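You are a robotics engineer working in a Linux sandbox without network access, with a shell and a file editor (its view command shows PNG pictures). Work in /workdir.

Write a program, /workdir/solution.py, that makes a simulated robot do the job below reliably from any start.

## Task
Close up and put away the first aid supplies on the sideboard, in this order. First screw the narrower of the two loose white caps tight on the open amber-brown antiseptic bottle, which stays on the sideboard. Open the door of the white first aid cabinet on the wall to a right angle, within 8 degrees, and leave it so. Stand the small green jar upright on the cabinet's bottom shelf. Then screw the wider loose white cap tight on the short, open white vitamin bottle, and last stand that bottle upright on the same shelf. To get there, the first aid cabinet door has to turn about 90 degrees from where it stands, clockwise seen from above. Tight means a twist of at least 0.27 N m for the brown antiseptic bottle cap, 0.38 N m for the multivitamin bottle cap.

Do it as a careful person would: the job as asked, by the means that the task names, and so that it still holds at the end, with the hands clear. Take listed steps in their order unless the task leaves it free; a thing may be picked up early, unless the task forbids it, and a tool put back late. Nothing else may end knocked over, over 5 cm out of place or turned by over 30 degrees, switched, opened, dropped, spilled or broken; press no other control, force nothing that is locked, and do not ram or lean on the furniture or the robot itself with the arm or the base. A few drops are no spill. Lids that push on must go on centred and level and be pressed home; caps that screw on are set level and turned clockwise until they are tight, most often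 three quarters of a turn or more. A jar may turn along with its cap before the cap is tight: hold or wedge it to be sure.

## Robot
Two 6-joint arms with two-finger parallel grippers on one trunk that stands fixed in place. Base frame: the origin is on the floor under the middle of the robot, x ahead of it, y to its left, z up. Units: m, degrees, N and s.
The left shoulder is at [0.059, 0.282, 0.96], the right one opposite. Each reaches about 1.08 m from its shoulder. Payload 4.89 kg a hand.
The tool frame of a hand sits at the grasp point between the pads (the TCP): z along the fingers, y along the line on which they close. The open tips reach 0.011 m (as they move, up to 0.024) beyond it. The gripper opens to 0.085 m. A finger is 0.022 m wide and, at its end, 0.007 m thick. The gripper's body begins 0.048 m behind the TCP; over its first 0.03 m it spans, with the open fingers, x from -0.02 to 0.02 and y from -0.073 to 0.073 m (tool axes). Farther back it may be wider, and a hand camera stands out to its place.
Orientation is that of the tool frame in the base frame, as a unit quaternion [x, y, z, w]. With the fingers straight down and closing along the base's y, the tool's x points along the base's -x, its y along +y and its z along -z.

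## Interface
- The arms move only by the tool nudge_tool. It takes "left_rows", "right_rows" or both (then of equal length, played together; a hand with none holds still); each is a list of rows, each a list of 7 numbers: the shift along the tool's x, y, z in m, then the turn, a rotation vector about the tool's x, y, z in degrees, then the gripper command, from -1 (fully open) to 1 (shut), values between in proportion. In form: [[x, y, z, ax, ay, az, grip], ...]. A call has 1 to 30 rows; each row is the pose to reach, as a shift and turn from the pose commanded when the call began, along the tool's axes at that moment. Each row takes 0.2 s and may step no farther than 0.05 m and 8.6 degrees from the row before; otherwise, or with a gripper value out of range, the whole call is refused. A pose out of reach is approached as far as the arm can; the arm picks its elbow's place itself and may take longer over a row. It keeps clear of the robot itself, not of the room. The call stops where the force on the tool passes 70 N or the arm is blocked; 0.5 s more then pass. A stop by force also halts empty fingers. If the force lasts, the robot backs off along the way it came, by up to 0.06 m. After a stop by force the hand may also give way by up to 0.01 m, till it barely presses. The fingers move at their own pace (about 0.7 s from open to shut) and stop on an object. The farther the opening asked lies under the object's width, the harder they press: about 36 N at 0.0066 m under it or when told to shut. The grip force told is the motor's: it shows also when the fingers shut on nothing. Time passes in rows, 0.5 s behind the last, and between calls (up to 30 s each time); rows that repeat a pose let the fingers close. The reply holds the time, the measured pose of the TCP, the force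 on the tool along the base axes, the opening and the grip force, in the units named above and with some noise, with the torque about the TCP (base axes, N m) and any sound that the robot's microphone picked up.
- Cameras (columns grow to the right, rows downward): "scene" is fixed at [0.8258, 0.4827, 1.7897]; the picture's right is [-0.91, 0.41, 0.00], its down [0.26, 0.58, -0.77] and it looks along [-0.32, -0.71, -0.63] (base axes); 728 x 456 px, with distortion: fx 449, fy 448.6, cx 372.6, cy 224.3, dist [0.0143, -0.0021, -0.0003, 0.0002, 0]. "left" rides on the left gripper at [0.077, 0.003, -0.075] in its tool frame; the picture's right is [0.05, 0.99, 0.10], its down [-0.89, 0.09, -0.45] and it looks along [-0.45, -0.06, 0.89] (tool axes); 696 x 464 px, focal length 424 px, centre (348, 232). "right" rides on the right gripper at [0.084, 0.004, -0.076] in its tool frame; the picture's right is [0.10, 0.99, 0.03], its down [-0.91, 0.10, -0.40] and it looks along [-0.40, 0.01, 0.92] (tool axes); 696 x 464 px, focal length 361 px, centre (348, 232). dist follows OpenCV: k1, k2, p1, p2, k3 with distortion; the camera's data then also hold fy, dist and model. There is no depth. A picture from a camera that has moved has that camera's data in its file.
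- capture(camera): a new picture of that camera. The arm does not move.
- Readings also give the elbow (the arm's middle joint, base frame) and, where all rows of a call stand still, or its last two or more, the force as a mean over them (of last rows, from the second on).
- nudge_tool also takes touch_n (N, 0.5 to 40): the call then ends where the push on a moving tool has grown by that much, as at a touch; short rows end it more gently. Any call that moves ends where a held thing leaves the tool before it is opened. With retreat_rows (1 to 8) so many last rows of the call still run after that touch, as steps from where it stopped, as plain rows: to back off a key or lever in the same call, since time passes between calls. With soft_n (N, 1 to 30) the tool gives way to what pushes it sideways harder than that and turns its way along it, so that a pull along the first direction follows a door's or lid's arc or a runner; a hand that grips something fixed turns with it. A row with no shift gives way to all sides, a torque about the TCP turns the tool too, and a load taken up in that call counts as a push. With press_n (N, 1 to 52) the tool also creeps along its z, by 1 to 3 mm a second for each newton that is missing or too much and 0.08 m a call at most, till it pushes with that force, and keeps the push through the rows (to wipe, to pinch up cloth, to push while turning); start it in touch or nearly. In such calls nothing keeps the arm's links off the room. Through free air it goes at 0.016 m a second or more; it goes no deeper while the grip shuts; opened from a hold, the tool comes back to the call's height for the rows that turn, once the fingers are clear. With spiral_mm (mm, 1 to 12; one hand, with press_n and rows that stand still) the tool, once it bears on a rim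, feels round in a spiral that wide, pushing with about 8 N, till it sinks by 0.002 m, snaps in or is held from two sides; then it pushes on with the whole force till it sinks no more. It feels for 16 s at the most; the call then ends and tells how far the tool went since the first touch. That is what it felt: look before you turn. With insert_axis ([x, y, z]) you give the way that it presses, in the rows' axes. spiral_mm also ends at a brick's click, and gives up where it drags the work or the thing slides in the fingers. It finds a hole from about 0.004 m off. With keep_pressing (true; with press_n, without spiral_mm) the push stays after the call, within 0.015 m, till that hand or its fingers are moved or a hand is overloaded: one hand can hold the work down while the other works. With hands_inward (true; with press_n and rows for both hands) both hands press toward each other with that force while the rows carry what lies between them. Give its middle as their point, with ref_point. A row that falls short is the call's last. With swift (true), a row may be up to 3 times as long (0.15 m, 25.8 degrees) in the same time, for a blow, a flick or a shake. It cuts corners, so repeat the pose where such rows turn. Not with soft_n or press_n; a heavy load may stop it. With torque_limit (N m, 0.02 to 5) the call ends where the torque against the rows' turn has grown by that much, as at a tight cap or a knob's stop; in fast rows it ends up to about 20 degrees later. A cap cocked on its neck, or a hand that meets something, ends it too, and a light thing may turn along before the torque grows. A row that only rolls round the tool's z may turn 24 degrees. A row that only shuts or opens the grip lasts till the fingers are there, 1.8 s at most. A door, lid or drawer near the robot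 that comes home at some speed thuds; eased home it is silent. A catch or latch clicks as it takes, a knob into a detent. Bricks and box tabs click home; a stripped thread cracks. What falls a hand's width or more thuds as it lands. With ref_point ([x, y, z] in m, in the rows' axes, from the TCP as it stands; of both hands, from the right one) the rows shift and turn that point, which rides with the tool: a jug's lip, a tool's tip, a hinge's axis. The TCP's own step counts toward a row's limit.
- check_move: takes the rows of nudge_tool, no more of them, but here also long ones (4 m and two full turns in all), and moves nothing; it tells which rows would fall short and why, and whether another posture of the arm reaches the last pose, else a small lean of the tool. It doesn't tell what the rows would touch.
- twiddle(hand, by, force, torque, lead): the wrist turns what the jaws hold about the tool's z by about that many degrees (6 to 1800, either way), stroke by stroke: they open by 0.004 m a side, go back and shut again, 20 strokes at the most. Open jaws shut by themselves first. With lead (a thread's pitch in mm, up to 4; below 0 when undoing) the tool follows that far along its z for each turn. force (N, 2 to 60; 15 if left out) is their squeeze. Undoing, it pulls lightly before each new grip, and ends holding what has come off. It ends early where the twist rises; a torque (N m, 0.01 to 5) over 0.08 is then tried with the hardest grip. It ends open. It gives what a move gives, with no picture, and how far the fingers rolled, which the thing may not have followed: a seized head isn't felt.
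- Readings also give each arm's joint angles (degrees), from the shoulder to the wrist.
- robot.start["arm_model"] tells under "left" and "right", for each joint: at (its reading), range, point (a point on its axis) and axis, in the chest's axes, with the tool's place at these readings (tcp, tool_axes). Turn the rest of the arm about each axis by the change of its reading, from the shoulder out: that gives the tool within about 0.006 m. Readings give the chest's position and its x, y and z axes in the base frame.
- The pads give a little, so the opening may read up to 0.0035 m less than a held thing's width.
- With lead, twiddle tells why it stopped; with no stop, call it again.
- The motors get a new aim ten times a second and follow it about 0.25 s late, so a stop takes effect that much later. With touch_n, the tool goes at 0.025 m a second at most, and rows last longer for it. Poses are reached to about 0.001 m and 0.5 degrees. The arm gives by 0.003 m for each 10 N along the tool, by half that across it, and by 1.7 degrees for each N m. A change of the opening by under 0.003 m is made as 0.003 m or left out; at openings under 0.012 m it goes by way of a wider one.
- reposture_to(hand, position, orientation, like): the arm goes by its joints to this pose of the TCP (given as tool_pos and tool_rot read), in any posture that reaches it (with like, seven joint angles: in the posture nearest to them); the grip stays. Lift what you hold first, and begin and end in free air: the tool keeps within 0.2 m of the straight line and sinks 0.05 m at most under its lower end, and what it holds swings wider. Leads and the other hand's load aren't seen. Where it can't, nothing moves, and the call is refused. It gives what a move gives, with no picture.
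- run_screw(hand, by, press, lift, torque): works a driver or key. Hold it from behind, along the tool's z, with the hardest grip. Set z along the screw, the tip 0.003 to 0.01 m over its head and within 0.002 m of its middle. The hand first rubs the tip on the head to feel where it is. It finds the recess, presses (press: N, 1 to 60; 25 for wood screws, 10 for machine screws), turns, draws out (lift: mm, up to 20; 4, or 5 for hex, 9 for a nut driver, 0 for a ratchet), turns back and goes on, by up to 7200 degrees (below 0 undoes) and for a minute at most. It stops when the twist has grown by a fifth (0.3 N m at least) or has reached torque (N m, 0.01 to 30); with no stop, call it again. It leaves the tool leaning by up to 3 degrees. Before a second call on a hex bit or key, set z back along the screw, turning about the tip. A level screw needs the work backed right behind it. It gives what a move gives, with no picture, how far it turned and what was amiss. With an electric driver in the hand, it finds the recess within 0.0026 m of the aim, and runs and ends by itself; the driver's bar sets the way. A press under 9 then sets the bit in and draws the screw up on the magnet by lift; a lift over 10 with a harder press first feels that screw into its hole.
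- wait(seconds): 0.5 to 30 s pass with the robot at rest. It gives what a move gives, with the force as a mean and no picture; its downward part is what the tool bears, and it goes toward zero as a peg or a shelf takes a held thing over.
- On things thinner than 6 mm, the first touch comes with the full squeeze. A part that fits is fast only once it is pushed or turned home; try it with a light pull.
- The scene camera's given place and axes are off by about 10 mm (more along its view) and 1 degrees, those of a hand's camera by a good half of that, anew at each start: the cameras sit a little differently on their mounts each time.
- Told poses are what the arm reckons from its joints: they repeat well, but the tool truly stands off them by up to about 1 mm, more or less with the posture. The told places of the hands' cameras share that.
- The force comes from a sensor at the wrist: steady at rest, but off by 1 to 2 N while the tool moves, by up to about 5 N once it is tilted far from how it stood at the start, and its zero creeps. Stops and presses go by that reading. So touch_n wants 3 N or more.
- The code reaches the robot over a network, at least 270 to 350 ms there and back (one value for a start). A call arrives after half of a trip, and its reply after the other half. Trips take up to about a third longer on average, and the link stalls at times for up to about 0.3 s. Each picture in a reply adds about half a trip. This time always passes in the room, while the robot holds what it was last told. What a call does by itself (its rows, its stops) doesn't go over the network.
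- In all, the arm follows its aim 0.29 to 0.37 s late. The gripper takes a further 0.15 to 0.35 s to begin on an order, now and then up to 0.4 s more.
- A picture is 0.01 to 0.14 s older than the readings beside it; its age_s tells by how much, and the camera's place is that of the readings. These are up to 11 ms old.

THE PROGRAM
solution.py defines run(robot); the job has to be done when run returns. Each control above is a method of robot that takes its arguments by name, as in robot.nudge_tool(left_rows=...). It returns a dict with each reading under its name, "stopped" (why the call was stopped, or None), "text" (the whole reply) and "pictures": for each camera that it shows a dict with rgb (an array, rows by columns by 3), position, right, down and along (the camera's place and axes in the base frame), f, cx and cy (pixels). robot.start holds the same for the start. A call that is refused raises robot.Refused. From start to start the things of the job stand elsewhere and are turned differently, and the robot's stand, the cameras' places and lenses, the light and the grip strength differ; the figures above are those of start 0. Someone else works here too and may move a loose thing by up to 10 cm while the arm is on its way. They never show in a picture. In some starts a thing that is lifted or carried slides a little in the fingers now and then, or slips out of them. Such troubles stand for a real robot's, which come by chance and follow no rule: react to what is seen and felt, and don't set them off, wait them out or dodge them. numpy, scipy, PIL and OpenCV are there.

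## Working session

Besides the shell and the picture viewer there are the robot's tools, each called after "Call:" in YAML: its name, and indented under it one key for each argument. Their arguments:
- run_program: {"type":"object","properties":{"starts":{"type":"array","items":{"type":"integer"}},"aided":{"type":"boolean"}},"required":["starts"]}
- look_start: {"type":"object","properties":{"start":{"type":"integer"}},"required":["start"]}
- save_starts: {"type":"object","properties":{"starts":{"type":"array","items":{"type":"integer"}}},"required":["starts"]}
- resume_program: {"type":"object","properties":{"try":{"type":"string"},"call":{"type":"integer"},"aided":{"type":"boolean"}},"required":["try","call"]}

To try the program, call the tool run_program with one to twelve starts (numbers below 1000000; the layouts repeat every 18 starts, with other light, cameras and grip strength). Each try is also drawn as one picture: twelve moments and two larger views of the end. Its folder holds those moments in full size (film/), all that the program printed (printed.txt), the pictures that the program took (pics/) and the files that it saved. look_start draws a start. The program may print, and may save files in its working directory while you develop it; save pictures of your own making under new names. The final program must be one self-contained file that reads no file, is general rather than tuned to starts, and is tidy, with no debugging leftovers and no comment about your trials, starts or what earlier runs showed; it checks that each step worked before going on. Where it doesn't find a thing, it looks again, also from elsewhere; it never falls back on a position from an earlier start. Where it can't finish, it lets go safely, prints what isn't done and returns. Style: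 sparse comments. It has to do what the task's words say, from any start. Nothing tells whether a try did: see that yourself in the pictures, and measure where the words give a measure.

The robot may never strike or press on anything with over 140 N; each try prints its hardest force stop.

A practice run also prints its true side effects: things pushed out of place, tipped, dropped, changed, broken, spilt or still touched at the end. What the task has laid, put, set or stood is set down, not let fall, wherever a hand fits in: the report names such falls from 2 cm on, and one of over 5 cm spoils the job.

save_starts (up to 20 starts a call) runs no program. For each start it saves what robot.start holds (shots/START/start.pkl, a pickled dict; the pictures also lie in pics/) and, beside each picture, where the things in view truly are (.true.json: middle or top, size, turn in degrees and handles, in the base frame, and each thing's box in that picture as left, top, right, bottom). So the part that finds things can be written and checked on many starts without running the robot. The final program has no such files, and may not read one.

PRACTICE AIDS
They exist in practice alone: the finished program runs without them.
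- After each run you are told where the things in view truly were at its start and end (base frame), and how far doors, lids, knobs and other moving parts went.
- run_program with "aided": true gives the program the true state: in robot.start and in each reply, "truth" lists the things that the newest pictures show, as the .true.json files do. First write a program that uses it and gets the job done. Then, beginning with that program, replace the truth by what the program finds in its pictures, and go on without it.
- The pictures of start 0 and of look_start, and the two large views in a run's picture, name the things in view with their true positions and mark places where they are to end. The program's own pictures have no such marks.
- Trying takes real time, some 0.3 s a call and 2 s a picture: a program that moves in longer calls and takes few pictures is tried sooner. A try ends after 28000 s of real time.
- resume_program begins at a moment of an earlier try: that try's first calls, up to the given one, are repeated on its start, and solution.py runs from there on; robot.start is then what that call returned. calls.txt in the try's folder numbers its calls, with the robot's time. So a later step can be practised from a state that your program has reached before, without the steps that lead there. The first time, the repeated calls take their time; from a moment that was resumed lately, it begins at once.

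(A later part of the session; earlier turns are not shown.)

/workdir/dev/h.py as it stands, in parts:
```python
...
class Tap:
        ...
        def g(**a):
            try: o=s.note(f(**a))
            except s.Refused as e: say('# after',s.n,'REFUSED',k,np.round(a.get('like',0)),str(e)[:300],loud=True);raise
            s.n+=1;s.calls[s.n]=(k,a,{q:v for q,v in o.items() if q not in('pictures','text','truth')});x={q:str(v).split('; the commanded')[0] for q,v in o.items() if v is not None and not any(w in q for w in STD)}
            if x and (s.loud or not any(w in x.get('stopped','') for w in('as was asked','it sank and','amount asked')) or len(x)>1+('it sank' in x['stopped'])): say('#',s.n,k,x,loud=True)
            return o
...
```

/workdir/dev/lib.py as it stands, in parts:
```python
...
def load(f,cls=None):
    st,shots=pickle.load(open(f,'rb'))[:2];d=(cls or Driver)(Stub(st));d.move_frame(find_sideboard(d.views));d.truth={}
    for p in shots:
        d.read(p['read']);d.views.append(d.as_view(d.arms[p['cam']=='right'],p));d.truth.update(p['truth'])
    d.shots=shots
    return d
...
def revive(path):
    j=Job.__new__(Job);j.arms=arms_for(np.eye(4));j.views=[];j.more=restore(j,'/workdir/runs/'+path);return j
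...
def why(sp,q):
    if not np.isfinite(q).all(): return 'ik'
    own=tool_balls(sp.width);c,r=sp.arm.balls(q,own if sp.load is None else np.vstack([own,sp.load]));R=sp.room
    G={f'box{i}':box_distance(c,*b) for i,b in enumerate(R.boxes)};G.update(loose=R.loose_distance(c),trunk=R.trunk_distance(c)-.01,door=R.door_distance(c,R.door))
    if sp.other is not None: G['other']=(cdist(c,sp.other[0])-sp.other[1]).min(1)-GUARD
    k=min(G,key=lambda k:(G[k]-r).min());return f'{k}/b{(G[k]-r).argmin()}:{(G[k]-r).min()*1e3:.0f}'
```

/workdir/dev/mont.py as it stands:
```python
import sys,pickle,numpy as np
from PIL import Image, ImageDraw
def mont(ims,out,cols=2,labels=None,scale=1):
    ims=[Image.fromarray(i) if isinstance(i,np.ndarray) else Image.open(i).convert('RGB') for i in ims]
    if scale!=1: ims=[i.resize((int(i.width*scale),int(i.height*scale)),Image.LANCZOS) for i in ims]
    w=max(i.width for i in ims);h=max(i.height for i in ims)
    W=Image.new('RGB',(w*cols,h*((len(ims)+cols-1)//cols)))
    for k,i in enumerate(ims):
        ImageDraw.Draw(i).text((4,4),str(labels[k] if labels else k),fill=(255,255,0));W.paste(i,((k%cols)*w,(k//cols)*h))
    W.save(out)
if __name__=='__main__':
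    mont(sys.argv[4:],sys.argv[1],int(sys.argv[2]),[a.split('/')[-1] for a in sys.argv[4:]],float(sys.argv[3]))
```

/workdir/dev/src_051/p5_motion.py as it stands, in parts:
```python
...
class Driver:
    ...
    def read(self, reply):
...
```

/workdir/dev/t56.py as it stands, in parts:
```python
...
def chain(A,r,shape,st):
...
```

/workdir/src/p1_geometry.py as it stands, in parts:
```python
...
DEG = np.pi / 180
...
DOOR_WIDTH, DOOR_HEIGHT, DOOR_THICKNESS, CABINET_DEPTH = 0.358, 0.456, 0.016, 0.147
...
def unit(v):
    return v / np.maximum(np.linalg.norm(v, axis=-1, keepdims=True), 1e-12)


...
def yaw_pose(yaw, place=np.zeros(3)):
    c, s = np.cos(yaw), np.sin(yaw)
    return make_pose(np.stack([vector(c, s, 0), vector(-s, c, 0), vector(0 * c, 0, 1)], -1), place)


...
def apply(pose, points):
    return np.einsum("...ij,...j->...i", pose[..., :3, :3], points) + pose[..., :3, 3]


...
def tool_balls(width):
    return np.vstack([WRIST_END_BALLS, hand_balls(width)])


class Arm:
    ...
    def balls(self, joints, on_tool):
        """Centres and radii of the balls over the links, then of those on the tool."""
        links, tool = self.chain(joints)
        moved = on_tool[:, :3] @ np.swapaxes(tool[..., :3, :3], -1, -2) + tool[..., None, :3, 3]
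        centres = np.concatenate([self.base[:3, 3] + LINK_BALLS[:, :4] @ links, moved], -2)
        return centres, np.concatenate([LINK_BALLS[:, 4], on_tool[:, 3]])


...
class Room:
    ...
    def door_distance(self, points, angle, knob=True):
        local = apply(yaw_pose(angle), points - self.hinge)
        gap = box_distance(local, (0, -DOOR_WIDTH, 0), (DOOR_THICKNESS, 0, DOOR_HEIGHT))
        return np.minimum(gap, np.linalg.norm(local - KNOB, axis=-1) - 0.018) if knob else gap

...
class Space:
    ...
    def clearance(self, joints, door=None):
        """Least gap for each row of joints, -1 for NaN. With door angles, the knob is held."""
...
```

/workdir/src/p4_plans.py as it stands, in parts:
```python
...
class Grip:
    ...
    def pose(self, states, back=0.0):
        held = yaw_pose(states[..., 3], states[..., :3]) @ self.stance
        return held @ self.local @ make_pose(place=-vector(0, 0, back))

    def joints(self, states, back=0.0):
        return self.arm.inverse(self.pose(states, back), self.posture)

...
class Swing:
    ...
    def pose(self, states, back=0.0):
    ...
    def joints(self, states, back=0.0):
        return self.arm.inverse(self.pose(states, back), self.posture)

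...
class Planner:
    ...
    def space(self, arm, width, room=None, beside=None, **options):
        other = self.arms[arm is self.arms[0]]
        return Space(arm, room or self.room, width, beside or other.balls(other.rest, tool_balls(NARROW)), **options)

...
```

```bash
cd /workdir; cat src/p6_job.py
```

```text
# ---------------------------------------------------------------- the job

# Where each camera looks from, at what, and where the top of its picture points.
TABLE_LOOKS = {"left": (((-0.45, 0.75, 0.45), (-0.25, 0.65, 0), (-1, 0, 0)),
                        ((-0.36, 0.55, 0.42), (-0.2, 0.35, 0), (-0.5, 1, 0)),
                        ((-0.55, 0.35, 0.45), (-0.22, 0.33, 0), (-1, 0, 0)),
                        ((-0.38, 0.3, 0.42), (-0.12, 0.33, 0), (-1, -0.5, 0))),
               "right": (((-0.33, -0.1, 0.4), (-0.2, 0.15, 0), (-0.4, -1, 0)),
                         ((-0.38, 0.15, 0.45), (-0.26, 0.16, 0), (-1, 0, 0)),
                         ((-0.4, 0.45, 0.45), (-0.26, 0.48, 0), (-1, 0.5, 0)),
                         ((-0.6, 0.15, 0.38), (-0.2, 0.25, 0), (-1, 0, 0)))}
DOOR_LOOKS = {"left": ((-0.72, 0.45, 0.5), (-0.15, 0.2, 0.53), -LEFT),
              "right": ((-0.72, 0.0, 0.5), (-0.15, 0.2, 0.53), -LEFT)}
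OPEN_DOOR_LOOK = ((-0.75, -0.05, 0.5), (-0.25, 0.33, 0.5), -LEFT)
SHELF_LOOK = ((-0.5, 0.2, 0.44), (-0.08, 0.25, 0.37), -LEFT)

SQUEEZE, ON_RIM, ATTEMPTS = 0.013, 0.004, 5


class Job(Driver):
    def __init__(self, robot):
        super().__init__(robot)
        self.turned, self.tight, self.shelved = {BROWN_THREAD: 0, VITAMIN_THREAD: 0}, set(), {}
        self.tours, self.dropped = 0, set()
        self.trail = []  # earlier places of the antiseptic bottle, each with the turn that restores it

    def steps(self):
        return [("finding the supplies", self.survey),
                ("capping the antiseptic bottle", lambda: self.cap(BROWN_THREAD)),
                ("leaving the antiseptic bottle in its place", self.put_back),
                ("getting the jar within reach", lambda: self.plan(Planner.staging, JAR, VITAMIN_THREAD.closed)),
                ("opening the cabinet", self.open_door),
                ("finding room on the shelf", self.check_shelf),
                ("putting the green jar away", lambda: self.shelve(JAR, VITAMIN_THREAD.closed)),
                ("capping the vitamin bottle", lambda: self.cap(VITAMIN_THREAD)),
                ("putting the vitamin bottle away", lambda: self.shelve(VITAMIN_THREAD.closed)),
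                ("checking that the door still stands open", self.open_door)]

    def attempt(self, step):
        for count in range(ATTEMPTS):
            try:
                if count and self.room.hinge is not None:
                    self.recover()
                return step()
            except (Trouble, self.robot.Refused) as trouble:
                NOTE("trouble", self, trouble)
                if count == ATTEMPTS - 1:
                    raise

    # Looking

    def tour(self, with_door=False):
        """Pictures of the sideboard and the door; later tours take them from other places."""
        table, door, stray = [], [], 0.04 * (self.tours > 0)
        self.tours += 1
        for arm in self.arms:
            self.park(self.other(arm))
            table += [self.look(arm, eye + RANDOM.normal(size=3) * (stray, stray, 0), *aim)
                      for eye, *aim in TABLE_LOOKS[arm.name]]
            door += [self.look(arm, *DOOR_LOOKS[arm.name])] if with_door else []
        return list(filter(None, table)), list(filter(None, door))

    def survey(self):
        if self.arms[0].rest is None:
            self.move_frame(find_sideboard(self.views))
        for arm in self.arms:
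            arm.rest = resting_joints(arm, self.other(arm), self.room)
        table, door = self.tour(with_door=True)
        corrections, points = calibrate(self.views[:2] + table + door)
        self.views = table + door
        self.mounts = {name: mount @ corrections[name] for name, mount in self.mounts.items()}
        self.move_frame(refine_sideboard([self.place(view) for view in self.views], points))
        self.woods = wood_tones(table)
        self.room = replace(self.room, hinge=find_cabinet(door))
        self.views = door
        if self.find_things(table):
            self.recover()

    def find_things(self, views):
        """Map the sideboard anew. Gives the states of the things that lie on their side, None for upturned caps."""
        views = [self.place(view).mask(*self.room.door_balls()) for view in views]
        things = {JAR: find_thing(views, JAR)}
        for thread in self.turned:
            things |= find_bottle(views, thread, thread in self.tight)
        things = {shape: foot for shape, foot in things.items() if shape not in self.shelved}
        doubtful = [shape for shape, foot in things.items() if foot is None or shape in self.dropped]
        fallen = {shape: state for shape in doubtful if (state := find_fallen(views, shape)) is not None}
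        things = {shape: foot for shape, foot in things.items() if foot is not None}
        upturned = {cap: None for cap in CAPS
                    if cap in things and shading(views, cap, make_pose(place=things[cap])) > 0.05}
        room = replace(self.room, things=things, lying={})
        for shape, state in fallen.items():
            room = room.with_thing(shape, state[:3], state[3])
        clutter = distance_field(map_clutter(views, room.posts))
        self.room = replace(room, things=room.things | self.shelved, clutter=clutter)
        NOTE("things", self)
        NOTE("fallen", list((upturned | fallen).values()))
        return upturned | fallen

    def clear_hands(self):
        for arm in sorted(self.arms, key=lambda arm: -arm.pose[2, 3]):
            if arm.pose[2, 3] < 0.18:
                self.back_off(arm, shifted(arm.aim, vector(0, 0, np.linspace(0, 0.2 - arm.pose[2, 3], 12))))
        for arm in self.arms * 2:
            with suppress(NoWay):
                self.park(arm)

    def recover(self):
        """Look again, and right whatever has fallen over, one move at a time."""
        for _ in range(ATTEMPTS):
            self.clear_hands()
            self.check_door()
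            fallen = self.find_things(self.tour()[0])
            if not fallen:
                return
            self.dropped.update(fallen)
            moves = self.plan(Planner.righting, *fallen.popitem())
            with suppress(Trouble):
                self.transfer(*moves)
        raise Trouble("something that has fallen over cannot be stood up")

    def look_with_either(self, look, name):
        for arm in self.arms[::-1]:
            self.park(self.other(arm))
            if view := self.look(arm, *look):
                return view
        raise Trouble(f"the {name} cannot be seen")

    def sight(self, view, shape, foot, stance=np.eye(4)):
        """Where a picture shows a thing that ought to be at this place."""
        ray = unit(foot + shape.height / 2 * UP - view.eye)
        pose, agreement = fit_thing([view], shape, shifted(stance, foot), rise=0.0032 * (abs(ray[2]) < 0.3))
        NOTE("sight", self, view, shape, pose, agreement, foot)
        _, rival = fit_thing([view], shape, shifted(stance, foot), span=0.024)
        error = (pose[:3, 3] - stance[:3, 3] - foot) * (1, 1, 0)
        if agreement < max(0.42, rival - 0.08) or is_gone(view, shape, foot + error, stance):
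            raise Trouble(f"the {shape.name} is not where it should be")
        # A level view tells distance poorly, so small shifts along it are not believed.
        along, doubt = unit(ray * (1, 1, 0)), 0.004 * ramp(abs(ray[2]), 0.6, 0.2)
        return foot + error - along * np.clip(error @ along, -doubt, doubt)

    # Handling

    def holds(self, arm, radius):
        return 1.62 * radius < arm.width < 2 * radius + 0.004

    def clasp(self, arm, radius, name):
        self.set_opening(arm, 2 * radius - SQUEEZE)
        if not self.holds(arm, radius):
            NOTE("clasp", arm.width, 2 * radius)
            raise Trouble(f"the {arm.name} hand has missed the {name}")

    @contextmanager
    def hand_at(self, hand, state):
        """Move in from the standoff; let go and draw back afterwards, whatever happens."""
        arm = hand.arm
        try:
            self.line(arm, hand.pose(state, STANDOFF - 0.02), hand.pose(state))
            yield state
        finally:
            self.set_opening(arm, hand.opening)
            away = np.linalg.inv(hand.pose(state)) @ hand.pose(state, np.linspace(0, STANDOFF, 8))
            self.back_off(arm, arm.aim @ away)

    def reach(self, move, foot=None):
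        arm, shape = move.grip.arm, move.grip.shape
        self.travel(arm, move.grip.joints(move.start, STANDOFF), move.grip.opening)
        view = self.capture(arm, close_up=True)
        expected = self.room.where(shape) if foot is None else foot
        foot = self.sight(view, shape, expected, move.grip.stance_in(move.start))
        for other, place in self.room.things.items():
            if other is not shape and is_gone(view, other, place):
                raise Trouble(f"the {other.name} has been moved")
        return self.hand_at(move.grip, np.append(foot, move.start[3]))

    @contextmanager
    def carrying(self, grip, legs):
        """Grip a thing and carry it, checking the grip as it rises. After trouble it is brought back."""
        arm, shape = grip.arm, grip.shape
        space = Planner(self.arms, self.room).carrying(grip)
        parts = [paced(arm, *leg, pace=0.6) for leg in legs]
        self.clasp(arm, grip.radius, shape.name)
        width = arm.width
        try:
            NOTE("held", self, grip)
            for rows, (_, to_joints) in zip(parts, legs):
                if len(rows):
                    self.follow(arm, rows, space if to_joints is np.asarray else None)
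                if abs(arm.width - width) > 0.003:
                    raise Trouble(f"the {shape.name} has slipped")
            NOTE("held", self, grip)
            yield
            if not self.holds(arm, grip.radius):
                raise Trouble(f"the {shape.name} has slipped out")
        except (Trouble, self.robot.Refused):
            NOTE("held", self, grip)
            self.dropped.add(shape)
            self.read(self.robot.wait(seconds=0.5))
            if self.holds(arm, grip.radius):
                self.bring_back(space, np.vstack(parts), 0.04 if abs(arm.width - width) > 0.003 else 0.02)
            raise

    def bring_back(self, space, rows, lift):
        """Retrace a carry, keeping that far over its start, and lower the thing till it stands."""
        arm = space.arm
        start = arm.forward(rows[0])
        rows = rows[np.linalg.norm(rows - arm.joints, axis=1).argmin()::-1]
        poses = arm.forward(rows)
        lacking = start[2, 3] + lift - poses[:, 2, 3]
        higher = arm.inverse(shifted(poses, vector(0, 0, lacking)), posture_of(rows[-1]))
        rows = np.where((lacking[:, None] > 0) & np.isfinite(higher[lacking > 0]).all(), higher, rows)
        with suppress(Trouble, self.robot.Refused):
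            if self.line(arm, arm.forward(rows[0]), touch_n=10):
                return
            self.follow(arm, rows, space)
        if arm.width > arm.opening + 0.002:
            self.creep(arm, shifted(arm.aim, (start[2, 3] - 0.007 - arm.aim[2, 3]) * UP), touch_n=4)

    def set_down(self, move, state):
        grip, arm, shape, legs = move.arrival or move.grip, move.grip.arm, move.grip.shape, move.legs(state)
        into_cabinet, tracked = move.goal[2] > 0, shape.name == BROWN.name
        if into_cabinet:
            legs[-1][0].pop()
        try:
            with self.carrying(grip, legs):
                if into_cabinet and self.creep(arm, grip.pose(move.path[-1]), touch_n=5):
                    raise Trouble(f"the {shape.name} has met the cabinet")
                if not self.creep(arm, grip.pose(raised(move.goal, -0.009)), touch_n=4):
                    raise Trouble(f"the {shape.name} finds no footing")
        finally:
            now = grip.state(arm.pose, move.goal)
            foot = vector(*now[:2], move.goal[2])
            if tracked:
                self.trail = [earlier + (0, 0, 0, state[3] - now[3]) for earlier in self.trail + [state * (1, 1, 0, 0)]]
            if (now[:3] > self.room.hinge + (DOOR_THICKNESS, -DOOR_WIDTH, -0.01)).all():
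                self.shelved[shape] = foot
        NOTE("lower", ((now - move.goal) * 1000)[:3].round(1))
        self.room = grip.placed(self.room, np.append(foot, now[3]))
        return now

    def transfer(self, move):
        grip = move.arrival or move.grip
        self.park(self.other(grip.arm))
        with self.reach(move) as state:
            state = self.set_down(move, state)
        view = self.capture(grip.arm, close_up=True)
        foot = self.sight(view, grip.shape, self.room.where(grip.shape), grip.stance_in(state))
        self.room = grip.placed(self.room, np.append(foot, state[3]))

    def plan(self, step, *details):
        """The moves of a step, after making the shifts that prepare it."""
        plan = first(step(Planner(self.arms, self.room), *details) for _ in range(3))
        NOTE("plan", plan)
        if plan is None:
            raise Trouble("no free way was found")
        for move in plan[0]:
            self.transfer(move)
        return plan[1]

    # Capping

    def cap(self, thread):
        if thread in self.tight:
            return
        bring, *fetches, turn = self.plan(Planner.capping, thread)
        holder, bottle = bring.grip.arm, bring.grip.shape
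        self.park(self.other(holder))
        with self.reach(bring) as state:
            if bring.path:
                state = self.set_down(bring, state)
                self.set_opening(holder, bring.grip.opening)
            self.clasp(holder, bottle.radius, bottle.name)
            self.room = self.room.with_thing(bottle, bring.grip.state(holder.pose, state)[:3] * (1, 1, 0))
            for fetch in fetches:
                with self.reach(fetch) as lying:
                    self.seat(thread, fetch, lying)
            neck = self.room.where(thread.closed) + thread.level(self.turned[thread]) * UP
            with self.reach(turn, neck) as seated:
                self.screw(thread, turn, seated[:2])
            self.tight.add(thread)
            if thread is BROWN_THREAD and bring.path:
                self.park(self.other(holder))
                self.set_down(bring.undone(thread.closed), state)

    def seat(self, thread, move, state):
        """Carry a cap over its bottle, see how both stand, and feel it down onto the neck."""
        grip, arm = move.grip, move.grip.arm
        with self.carrying(grip, move.legs(state)):
            view = self.capture(arm, close_up=True)
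            foot = self.room.where(thread.bottle)
            bottle, agreement = fit_thing([view], thread.bottle, make_pose(place=foot))
            NOTE("sight", self, view, thread.bottle, bottle, agreement, foot)
            held = arm.pose @ np.linalg.inv(grip.local)
            cap, certainty = fit_thing([view], thread.cap, held, (0.0024, 0.001, 0.0016))
            NOTE("sight", self, view, thread.cap, cap, certainty, held[:3, 3])

            def over_neck(trust):
                """The bottle is where the other hand has it or, with full trust, where the picture shows it."""
                x, y, _ = foot + trust * (bottle[:3, 3] - foot) + certainty * (held - cap)[:3, 3]
                return grip.pose(np.array([x, y, thread.bottle.height + 0.008, move.goal[3]]))

            def proud():
                return grip.state(arm.pose, move.goal)[2] - thread.seat

            self.line(arm, over_neck(ramp(agreement, 0.25, 0.55)))
            for press, next_trust in ((4, 0), (4, 1), (4, 0.5), (8, 0.5)):
                touched = self.creep(arm, shifted(arm.aim, -(proud() + 0.008) * UP), touch_n=4)
                NOTE("touch", ((grip.state(arm.pose, move.goal)[:3] - foot - thread.seat * UP) * 1000).round(1))
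                if proud() > ON_RIM:
                    self.play(arm, [arm.aim] * 3, press_n=press, spiral_mm=7, insert_axis=(-arm.aim[2, :3]).tolist())
                    NOTE("spiral", ((grip.state(arm.pose, move.goal)[:3] - foot - thread.seat * UP) * 1000).round(1))
                if proud() < ON_RIM or self.line(arm, shifted(arm.aim, 0.004 * UP), over_neck(next_trust), touch_n=8):
                    break
            if proud() > ON_RIM or not touched:
                raise Trouble(f"the {thread.cap.name} does not go onto the neck")
            foot = grip.state(arm.pose, move.goal)[:3] * (1, 1, 0)
        self.room = self.room.without(thread.bottle, thread.cap).with_thing(thread.closed, foot)
        self.turned[thread] = 0

    def screw(self, thread, move, axis):
        """Turn a cap stroke by stroke till it is tight. One that binds early is backed off first."""
        grip, arm = move.grip, move.grip.arm
        helix, sweep = np.array([0, 0, -PITCH / (2 * np.pi), -1]), move.start[3] - move.goal[3]
        for _ in range(int(8 * np.pi / sweep)):
            start = np.array([*axis, thread.level(self.turned[thread]), move.start[3]])
            stroke = start + np.outer(np.arange(0, sweep + DEG, 5 * DEG), helix)
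            self.regrip(grip, stroke, 0)
            idle = arm.torque[2]
            binds = self.play(arm, grip.pose(stroke[1:]), torque_limit=0.2) or arm.torque[2] - idle > 0.2
            now = grip.state(arm.pose, stroke.mean(0))
            self.turned[thread] += start[3] - now[3]
            if binds and self.turned[thread] < 120 * DEG:
                NOTE("cocked", round(self.turned[thread] / DEG), (arm.torque[2] - idle).round(2))
                self.follow(arm, paced(arm, [now, start], grip.joints))
                self.regrip(grip, stroke, -1)
                self.play(arm, grip.pose(stroke[::-1]), torque_limit=1)
                self.turned[thread] = 0
            elif binds and self.tighten(arm, now[:3], idle + 2 * thread.twist):
                NOTE("tight", round(self.turned[thread] / DEG), now[2].round(4), (arm.torque[2] - idle).round(2))
                return
            # The sideways pull at the end of a stroke points towards the true axis.
            pull = arm.force
            self.set_opening(arm, grip.opening)
            axis = axis + np.clip(0.0003 * (pull - arm.force)[:2], -0.003, 0.003)
            NOTE("pull", (pull - arm.force).round(1), axis.round(4))
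        raise Trouble(f"the {thread.cap.name} does not get tight")

    def regrip(self, grip, stroke, end):
        self.set_opening(grip.arm, grip.opening)
        self.follow(grip.arm, paced(grip.arm, [grip.state(grip.arm.pose, stroke.mean(0)), stroke[end]], grip.joints))
        self.clasp(grip.arm, grip.shape.radius, grip.shape.name)

    def tighten(self, arm, centre, torque):
        for _ in range(10):
            if arm.torque[2] <= torque:
                self.play(arm, [yaw_pose(-2 * DEG, centre) @ shifted(arm.aim, -centre)])
        return arm.torque[2] > torque

    def put_back(self):
        """Return the antiseptic bottle to its place and heading, by way of earlier places if need be."""
        bottle = BROWN_THREAD.closed
        for _ in range(3):
            if not self.trail or (np.linalg.norm(self.room.where(bottle) - self.trail[0][:3]) < 0.03
                                  and abs(wrapped(self.trail[0][3])) < 15 * DEG):
                return
            self.transfer(*self.plan(Planner.returning, bottle, self.trail))
        raise Trouble(f"the {bottle.name} is not back in its place")

    # The cabinet

    def check_door(self):
        if self.room.door:
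            view = self.look_with_either(OPEN_DOOR_LOOK if self.room.door > 45 * DEG else DOOR_LOOKS["right"], "door")
            self.room = replace(self.room, door=find_door_angle(view, self.room.hinge, self.room.door))
            NOTE("angle", (self.room.door / DEG).round(1), view.eye.round(2))

    def open_door(self):
        for _ in range(5):
            self.check_door()
            if abs(self.room.door - DOOR_TARGET) < 4 * DEG:
                return
            swing = Planner(self.arms, self.room).opening(DOOR_TARGET)
            if swing is None:
                raise Trouble("no hand can swing the door")
            NOTE("swing", swing[0].arm.name, swing[0].posture, swing[0].pushes, (swing[1][[0, -1]] / DEG).round().tolist())
            self.swing_door(*swing)
        raise Trouble("the door does not stay at a right angle")

    def swing_door(self, swing, states):
        arm, shares = swing.arm, eased(3 * len(states) + 4) * (len(states) - 1)
        rows = np.column_stack([np.interp(shares, range(len(states)), column) for column in states.T])
        poses = swing.pose(rows)
        self.park(self.other(arm))
        self.travel(arm, swing.joints(states[0], STANDOFF), swing.opening)
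        with self.hand_at(swing, states[0]):
            if not swing.pushes:
                self.clasp(arm, KNOB_RADIUS, "knob")
            try:
                self.play(arm, poses)
            finally:
                reached = np.linalg.norm(poses[:, :3, 3] - arm.pose[:3, 3], axis=1).argmin()
                self.room = replace(self.room, door=rows[reached, 0])

    def check_shelf(self):
        view = self.look_with_either(SHELF_LOOK, "shelf")
        self.room = replace(self.room, shelf_boxes=shelf_contents(view, self.room.hinge))
        NOTE("shelf", view.eye.round(2), [(round(low[1], 3), round(top[1], 3)) for low, top in self.room.shelf_boxes])

    def shelve(self, shape, later=None):
        if shape in self.shelved:
            view = self.look_with_either(SHELF_LOOK, "shelf")
            self.shelved[shape] = self.sight(view, shape, self.shelved.pop(shape))
        else:
            self.transfer(*self.plan(Planner.shelving, shape, later))


def run(robot):
    job = Job(robot)
    steps = job.steps()
    try:
        while steps:
            job.attempt(steps[0][1])
            steps.pop(0)
        print("Both bottles are capped, the cabinet stands open and the supplies are on its bottom shelf.")
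    except (Trouble, robot.Refused) as trouble:
        print(f"Stopped: {trouble}. Not done: {', '.join(name for name, _ in steps)}.")
```

View /workdir/runs/062_start440/film/11_764s.png

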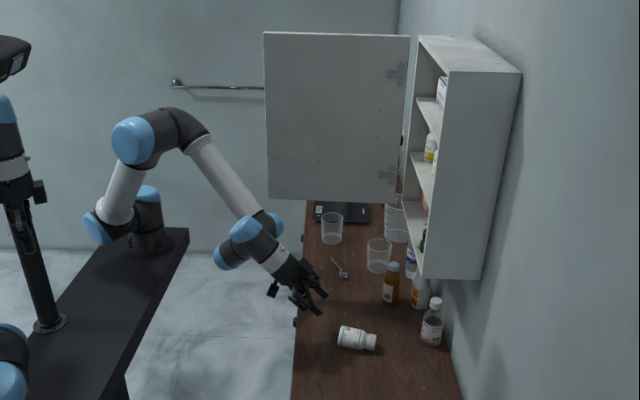

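```bash
cd /workdir/dev; cat > t60.py <<'E'
from lib import *
j=revive('062_start440/t54.pkl');rec=pickle.load(open('/workdir/runs/062_start440/rec.pkl','rb'))
a=j.arms[0]
print('door',j.room.door/DEG,'hinge',j.room.hinge)
for n in range(48,58):
    if n not in rec: continue
    k,args,o=rec[n]
    j.read(o);sp=j.space(a,a.opening)
    print(n,k,len(args.get('left_rows',[])),a.pose[:3,3].round(3),(a.joints/DEG).round(),why(sp,a.joints),round(float(sp.clearance(a.joints[None])[0]),4),o['stopped'])
print(np.array(rec[54][1]['left_rows']).round(3))
print(np.array(rec[55][1]['left_rows']).round(3))
E
python3 t60.py; grep -n "angle" ../runs/062_start440/log.txt; tail -12 ../runs/062_start440/calls.txt | cut -c1-200
```

```text
door 92.20000000000003 hinge [-0.147   0.4284  0.3222]
48 nudge_tool 30 [-0.293  0.197  0.088] [ 28.  45.  90. 181. 105.  14.] loose/b66:17 0.0168 None
49 nudge_tool 7 [-0.292  0.197  0.046] [ 28.  49.  90. 186. 104.  14.] loose/b64:6 0.0058 None
50 nudge_tool 13 [-0.292  0.197  0.036] [ 28.  50.  90. 187. 105.  14.] loose/b50:7 0.0066 stopped in row 10 (left hand): the force on the tool changed by as much as was asked; the commanded pose now lies on the row's line, as far along as the tool got
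51 nudge_tool 1 [-0.292  0.197  0.036] [ 28.  50.  90. 187. 105.  14.] loose/b50:7 0.0065 None
52 nudge_tool 8 [-0.343  0.205  0.083] [ 30.  42.  98. 186. 106.  15.] loose/b63:36 0.0361 None
54 nudge_tool 9 [-0.343  0.205  0.146] [ 30.  35.  98. 179. 106.  15.] door/b24:25 0.0203 stopped in row 7 (left hand): the arm was blocked; the commanded pose is now the measured one
55 nudge_tool 5 [-0.346  0.205  0.141] [ 30.  35.  98. 177. 106.  15.] door/b24:26 0.0205 stopped in row 4 (left hand): the arm was blocked (forearm on something outside); the commanded pose is now the measured one
56 nudge_tool 5 [-0.348  0.207  0.139] [ 30.  35.  98. 176. 106.  15.] door/b24:25 0.0199 stopped in row 4 (left hand): the arm was blocked (forearm on something outside); the commanded pose is now the measured one
57 nudge_tool 5 [-0.351  0.208  0.136] [ 30.  35.  98. 175. 106.  15.] door/b24:26 0.0207 stopped in row 4 (left hand): the arm was blocked (forearm on something outside); the commanded pose is now the measured one
[[-0.004  0.    -0.003 -0.    -0.     0.    -0.553]
 [-0.011  0.    -0.01  -0.    -0.     0.    -0.553]
 [-0.022  0.    -0.02  -0.    -0.     0.    -0.553]
 [-0.034  0.    -0.03  -0.    -0.     0.    -0.553]
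 [-0.045  0.    -0.04  -0.    -0.     0.    -0.553]
 [-0.056  0.    -0.05  -0.    -0.     0.    -0.553]
 [-0.065  0.    -0.058 -0.    -0.     0.    -0.553]
 [-0.07   0.    -0.062 -0.    -0.     0.    -0.553]
 [-0.072  0.    -0.064 -0.    -0.     0.    -0.553]]
[[-0.003 -0.    -0.003 -0.    -0.    -0.    -0.553]
 [-0.009 -0.    -0.008 -0.    -0.    -0.    -0.553]
 [-0.016 -0.    -0.015 -0.    -0.    -0.    -0.553]
 [-0.021 -0.    -0.019 -0.    -0.    -0.    -0.553]
 [-0.022 -0.    -0.02  -0.    -0.    -0.    -0.553]]
8:angle 92.2 [-0.75 -0.05 0.5 ]
197 733.2 s nudge_tool
198 740.2 s nudge_tool
199 747.2 s nudge_tool
200 749.6 s nudge_tool
201 752.4 s nudge_tool
202 754.2 s nudge_tool
203 756.8 s nudge_tool
204 757.2 s capture
205 759.7 s nudge_tool
206 761.2 s nudge_tool
207 762.8 s nudge_tool
208 764.3 s nudge_tool
```

```bash
cd /workdir/dev; cat > t60.py <<'E'
from lib import *
j=revive('062_start440/t54.pkl');rec=pickle.load(open('/workdir/runs/062_start440/rec.pkl','rb'))
a=j.arms[0]
for n in (54,55,57):
    k,args,o=rec[n];j.read(o)
    c,r=a.balls(a.joints,tool_balls(a.opening));g=j.room.door_distance(c,j.room.door)-r
    if n==54:
        for b in range(15,36): print(b,c[b].round(3),r[b],g[b].round(3))
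        print({k:v for k,v in o.items() if 'right' not in k})
    links,tool=a.chain(a.joints)
    print('fk err',(tool[:3,3]-a.pose[:3,3]).round(4))
    elbow=a.base[:3,3]+links[0];f=unit(links[1]);inw=links[2];up=np.cross(f,inw)
    for x in (0,DOOR_THICKNESS):
        p=apply(yaw_pose(-j.room.door,j.room.hinge),np.array([x,-DOOR_WIDTH,0]))
        print('corner',p.round(3),'in forearm frame (along,inward,third)',np.array([f,inw,up])@(p-elbow))
E
python3 t60.py
```

```text
15 [-0.75   0.527  0.494] 0.042 0.218
16 [-0.729  0.514  0.471] 0.042 0.194
17 [-0.708  0.501  0.448] 0.042 0.17
18 [-0.687  0.488  0.424] 0.042 0.146
19 [-0.665  0.475  0.401] 0.042 0.122
20 [-0.644  0.461  0.378] 0.042 0.099
21 [-0.623  0.448  0.355] 0.042 0.076
22 [-0.602  0.435  0.332] 0.042 0.054
23 [-0.58   0.422  0.309] 0.042 0.034
24 [-0.559  0.409  0.285] 0.042 0.025
25 [-0.538  0.396  0.262] 0.042 0.033
26 [-0.504  0.395  0.236] 0.053 0.039
27 [-0.528  0.357  0.236] 0.053 0.06
28 [-0.554  0.314  0.236] 0.045 0.105
29 [-0.59   0.278  0.224] 0.049 0.147
30 [-0.565  0.263  0.254] 0.045 0.142
31 [-0.543  0.25   0.28 ] 0.045 0.14
32 [-0.532  0.238  0.318] 0.049 0.141
33 [-0.511  0.234  0.298] 0.044 0.15
34 [-0.49   0.23   0.279] 0.04 0.16
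35 [-0.468  0.227  0.259] 0.04 0.168
{'stopped': 'stopped in row 7 (left hand): the arm was blocked; the commanded pose is now the measured one', 'clock': 759.7, 'left_tool_pos': [0.6917, -0.0251, 0.9509], 'left_tool_rot': [0.064, 0.911, -0.03, 0.406], 'left_force': [1.3, -1.3, -0.3], 'left_torque': [0.08, 0.11, 0.07], 'left_width': 0.0666, 'left_finger_force': 0.1, 'left_joint angles': [30.2, 35.3, 0.0, 97.5, 178.6, 106.1, 15.3], 'left_elbow': [0.2689, 0.29, 1.3069], "left joints allow a turn about the tool's z of": [190.0, -160.0], 'the left forearm leant on something, up to 23 N': '', 'chest position': [-0.0002, -0.0002, 0.9601], 'chest axes': [[1.0, 0.0, 0.0], [0.0, 1.0, 0.0], [0.0, 0.0, 1.0]], 'stops so far': 1, 'stopped in row 7 (left hand)': 'the arm was blocked; the commanded pose is now the measured one'}
fk err [-0.0004 -0.     -0.0007]
corner [-0.505  0.442  0.322] in forearm frame (along,inward,third) [ 0.3147 -0.0499 -0.0464]
corner [-0.505  0.426  0.322] in forearm frame (along,inward,third) [ 0.3205 -0.036  -0.0517]
fk err [-0.0004 -0.0003  0.0001]
corner [-0.505  0.442  0.322] in forearm frame (along,inward,third) [ 0.3154 -0.0508 -0.0459]
corner [-0.505  0.426  0.322] in forearm frame (along,inward,third) [ 0.3212 -0.0369 -0.0512]
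fk err [-0.0002 -0.0004  0.0002]
corner [-0.505  0.442  0.322] in forearm frame (along,inward,third) [ 0.3192 -0.0508 -0.0458]
corner [-0.505  0.426  0.322] in forearm frame (along,inward,third) [ 0.325  -0.0369 -0.0512]
```

View /workdir/runs/062_start440/film.png

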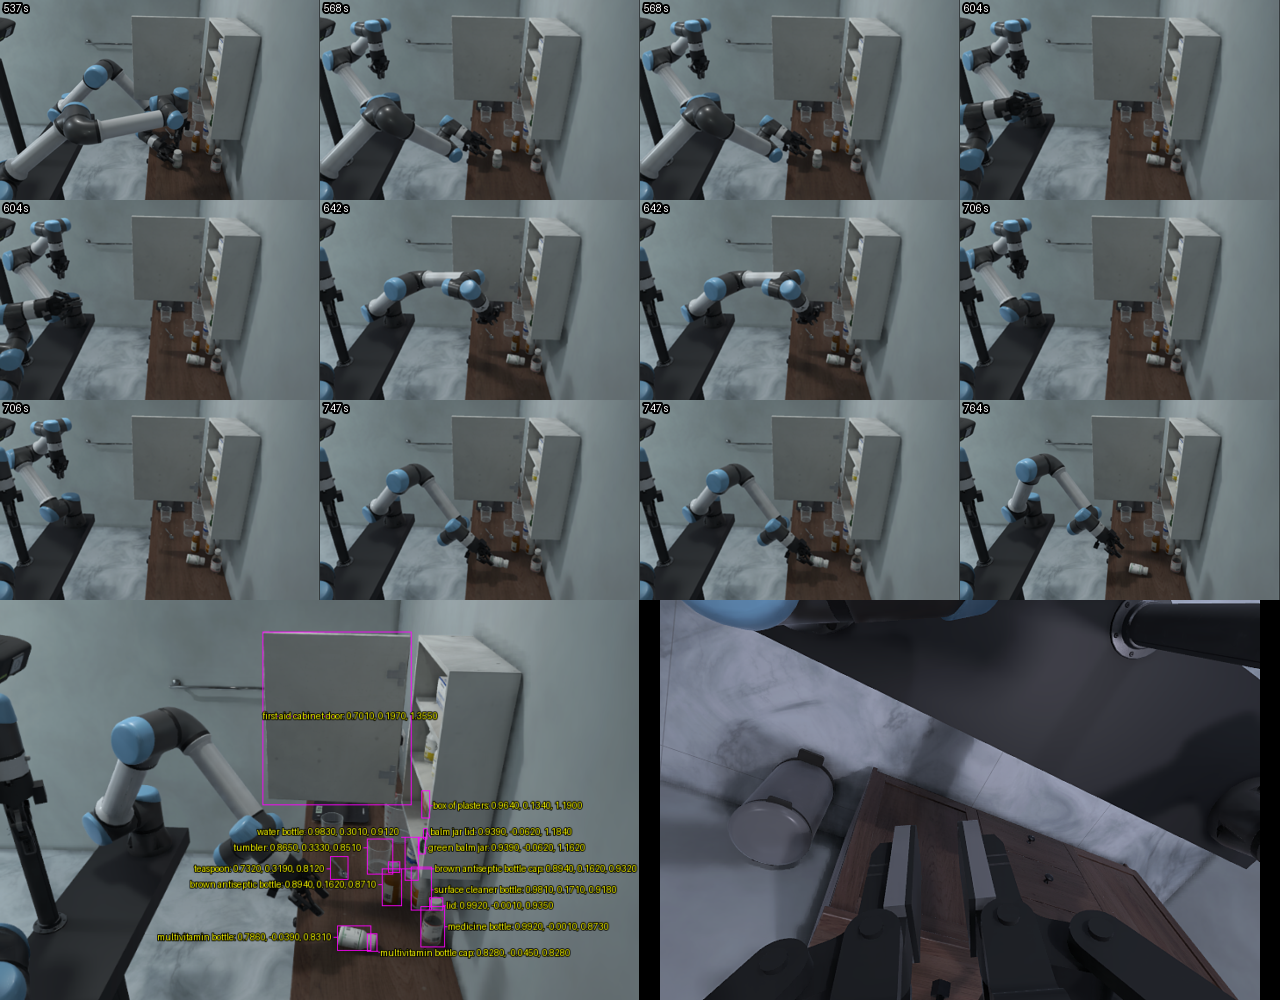

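```bash
cd /workdir; ls runs/*/rec.pkl | wc -l; for f in runs/*/rec.pkl; do d=$(dirname $f); echo -n "$(basename $d):$(ls $d | grep -c '^k[0-9].pkl') "; done; echo; grep -l "leant\|outside" runs/*/log.txt runs/*/printed.txt | head -20; grep -h "leant\|outside" runs/*/log.txt runs/*/printed.txt | grep -v TROUBLE | cut -c1-220 | sort | uniq | head -20; cat dev/e9.py
```

```text
89
024_start0:10 024_start10:10 024_start11:4 024_start12:10 024_start13:10 024_start14:10 024_start15:10 024_start16:10 024_start17:10 024_start6:2 025_start0:10 025_start11:6 025_start2:10 025_start6:10 025_start7:10 025_start9:10 026_start11:0 027_start11:1 028_start11:1 029_start306:10 029_start307:10 029_start308:10 029_start309:10 029_start310:10 029_start311:10 029_start312:8 029_start313:10 029_start314:10 029_start316:8 029_start317:10 030_start318:10 030_start319:10 030_start324:10 030_start330:10 030_start331:10 030_start333:10 030_start334:10 030_start348:10 030_start349:10 030_start352:10 035_start349:0 036_start349:0 038_start349:0 039_start349:0 040_start348:0 041_start348:0 043_start396:10 043_start397:1 043_start398:10 043_start399:10 043_start400:10 043_start401:10 043_start402:10 043_start403:10 043_start404:10 043_start406:10 044_start415:10 044_start420:10 044_start423:10 044_start425:10 044_start426:10 044_start427:1 044_start428:10 044_start429:10 044_start430:10 044_start431:10 045_start427:2 046_start415:1 047_start432:10 047_start434:10 047_start435:10 047_start436:10 047_start437:10 047_start438:10 047_start439:10 047_start440:10 047_start442:10 047_start445:10 048_start434:2 052_start500005:10 053_start500005:0 055_start500005:0 056_start500005:0 057_start500005:4 058_start435:0 059_start435:4 060_start437:0 061_start440:2 062_start440:0 
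runs/024_start0/log.txt
runs/024_start11/log.txt
runs/029_start312/log.txt
runs/029_start313/log.txt
runs/046_start415/log.txt
runs/062_start440/log.txt
runs/024_start0/printed.txt
runs/024_start11/printed.txt
runs/029_start312/printed.txt
runs/029_start313/printed.txt
runs/046_start415/printed.txt
runs/062_start440/printed.txt
# 123 nudge_tool {'stopped': 'stopped in row 12 (right hand): the arm was blocked (upper arm on something outside)', 'the right upper arm leant on something, up
# 123 nudge_tool {'stopped': 'stopped in row 12 (right hand): the arm was blocked (upper arm on something outside)', 'the right upper arm leant on something, up to 71 N': ''}
# 124 nudge_tool {'the right upper arm leant on something, up to 18 N': ''}
# 135 nudge_tool {'the left forearm leant on something, up to 19 N': '', 'stops so far': '7, the hardest at 116 N'}
# 136 nudge_tool {'stopped': 'stopped in row 3 (left hand): the arm was blocked (forearm on something outside)', 'the left forearm leant on something, up to 76 
# 136 nudge_tool {'stopped': 'stopped in row 3 (left hand): the arm was blocked (forearm on something outside)', 'the left forearm leant on something, up to 76 N': '', 'hardest press of base, trunk or arm so far': '75 N'
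# 150 nudge_tool {'the right forearm leant on something, up to 14 N': '', 'hardest press of base, trunk or arm so far': '75 N', 'stops so far': '8, the hardest 
# 150 nudge_tool {'the right forearm leant on something, up to 14 N': '', 'hardest press of base, trunk or arm so far': '75 N', 'stops so far': '8, the hardest at 116 N'}
# 165 nudge_tool {'stopped': 'stopped in row 12 (right hand): the arm was blocked (upper arm on something outside)', 'the right upper arm leant on something, up
# 165 nudge_tool {'stopped': 'stopped in row 12 (right hand): the arm was blocked (upper arm on something outside)', 'the right upper arm leant on something, up to 80 N': ''}
# 166 nudge_tool {'the right upper arm leant on something, up to 35 N': ''}
# 223 nudge_tool {'the right forearm leant on something, up to 5 N': ''}
# 277 nudge_tool {'stopped': 'stopped in row 8 (left hand): the arm was blocked (forearm on something outside)', 'the left forearm leant on something, up to 77 
# 277 nudge_tool {'stopped': 'stopped in row 8 (left hand): the arm was blocked (forearm on something outside)', 'the left forearm leant on something, up to 77 N': ''}
# 280 nudge_tool {'stopped': 'stopped in row 7 (left hand): the arm was blocked (forearm on something outside)', 'the left forearm leant on something, up to 65 
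# 280 nudge_tool {'stopped': 'stopped in row 7 (left hand): the arm was blocked (forearm on something outside)', 'the left forearm leant on something, up to 65 N': ''}
# 54 nudge_tool {'stopped': 'stopped in row 7 (left hand): the arm was blocked', 'the left forearm leant on something, up to 23 N': ''}
# 55 nudge_tool {'stopped': 'stopped in row 4 (left hand): the arm was blocked (forearm on something outside)', 'the left forearm leant on something, up to 74 N
# 55 nudge_tool {'stopped': 'stopped in row 4 (left hand): the arm was blocked (forearm on something outside)', 'the left forearm leant on something, up to 74 N': ''}
# 56 nudge_tool {'stopped': 'stopped in row 4 (left hand): the arm was blocked (forearm on something outside)', 'the left forearm leant on something, up to 68 N

def run(robot):
    robot=Tap(robot);j=Job(robot);ok='FAILED'
    try:
        for k,(name,step) in enumerate(j.steps()):
            j.attempt(step);keep(j,f'k{k}')
        ok='DONE'
    except Exception: LOG.append(traceback.format_exc());print(''.join(traceback.format_exc().splitlines(True)[-1:]))
    finally: robot.save()
    print(ok,k,'cpu',round(time.process_time()))
```

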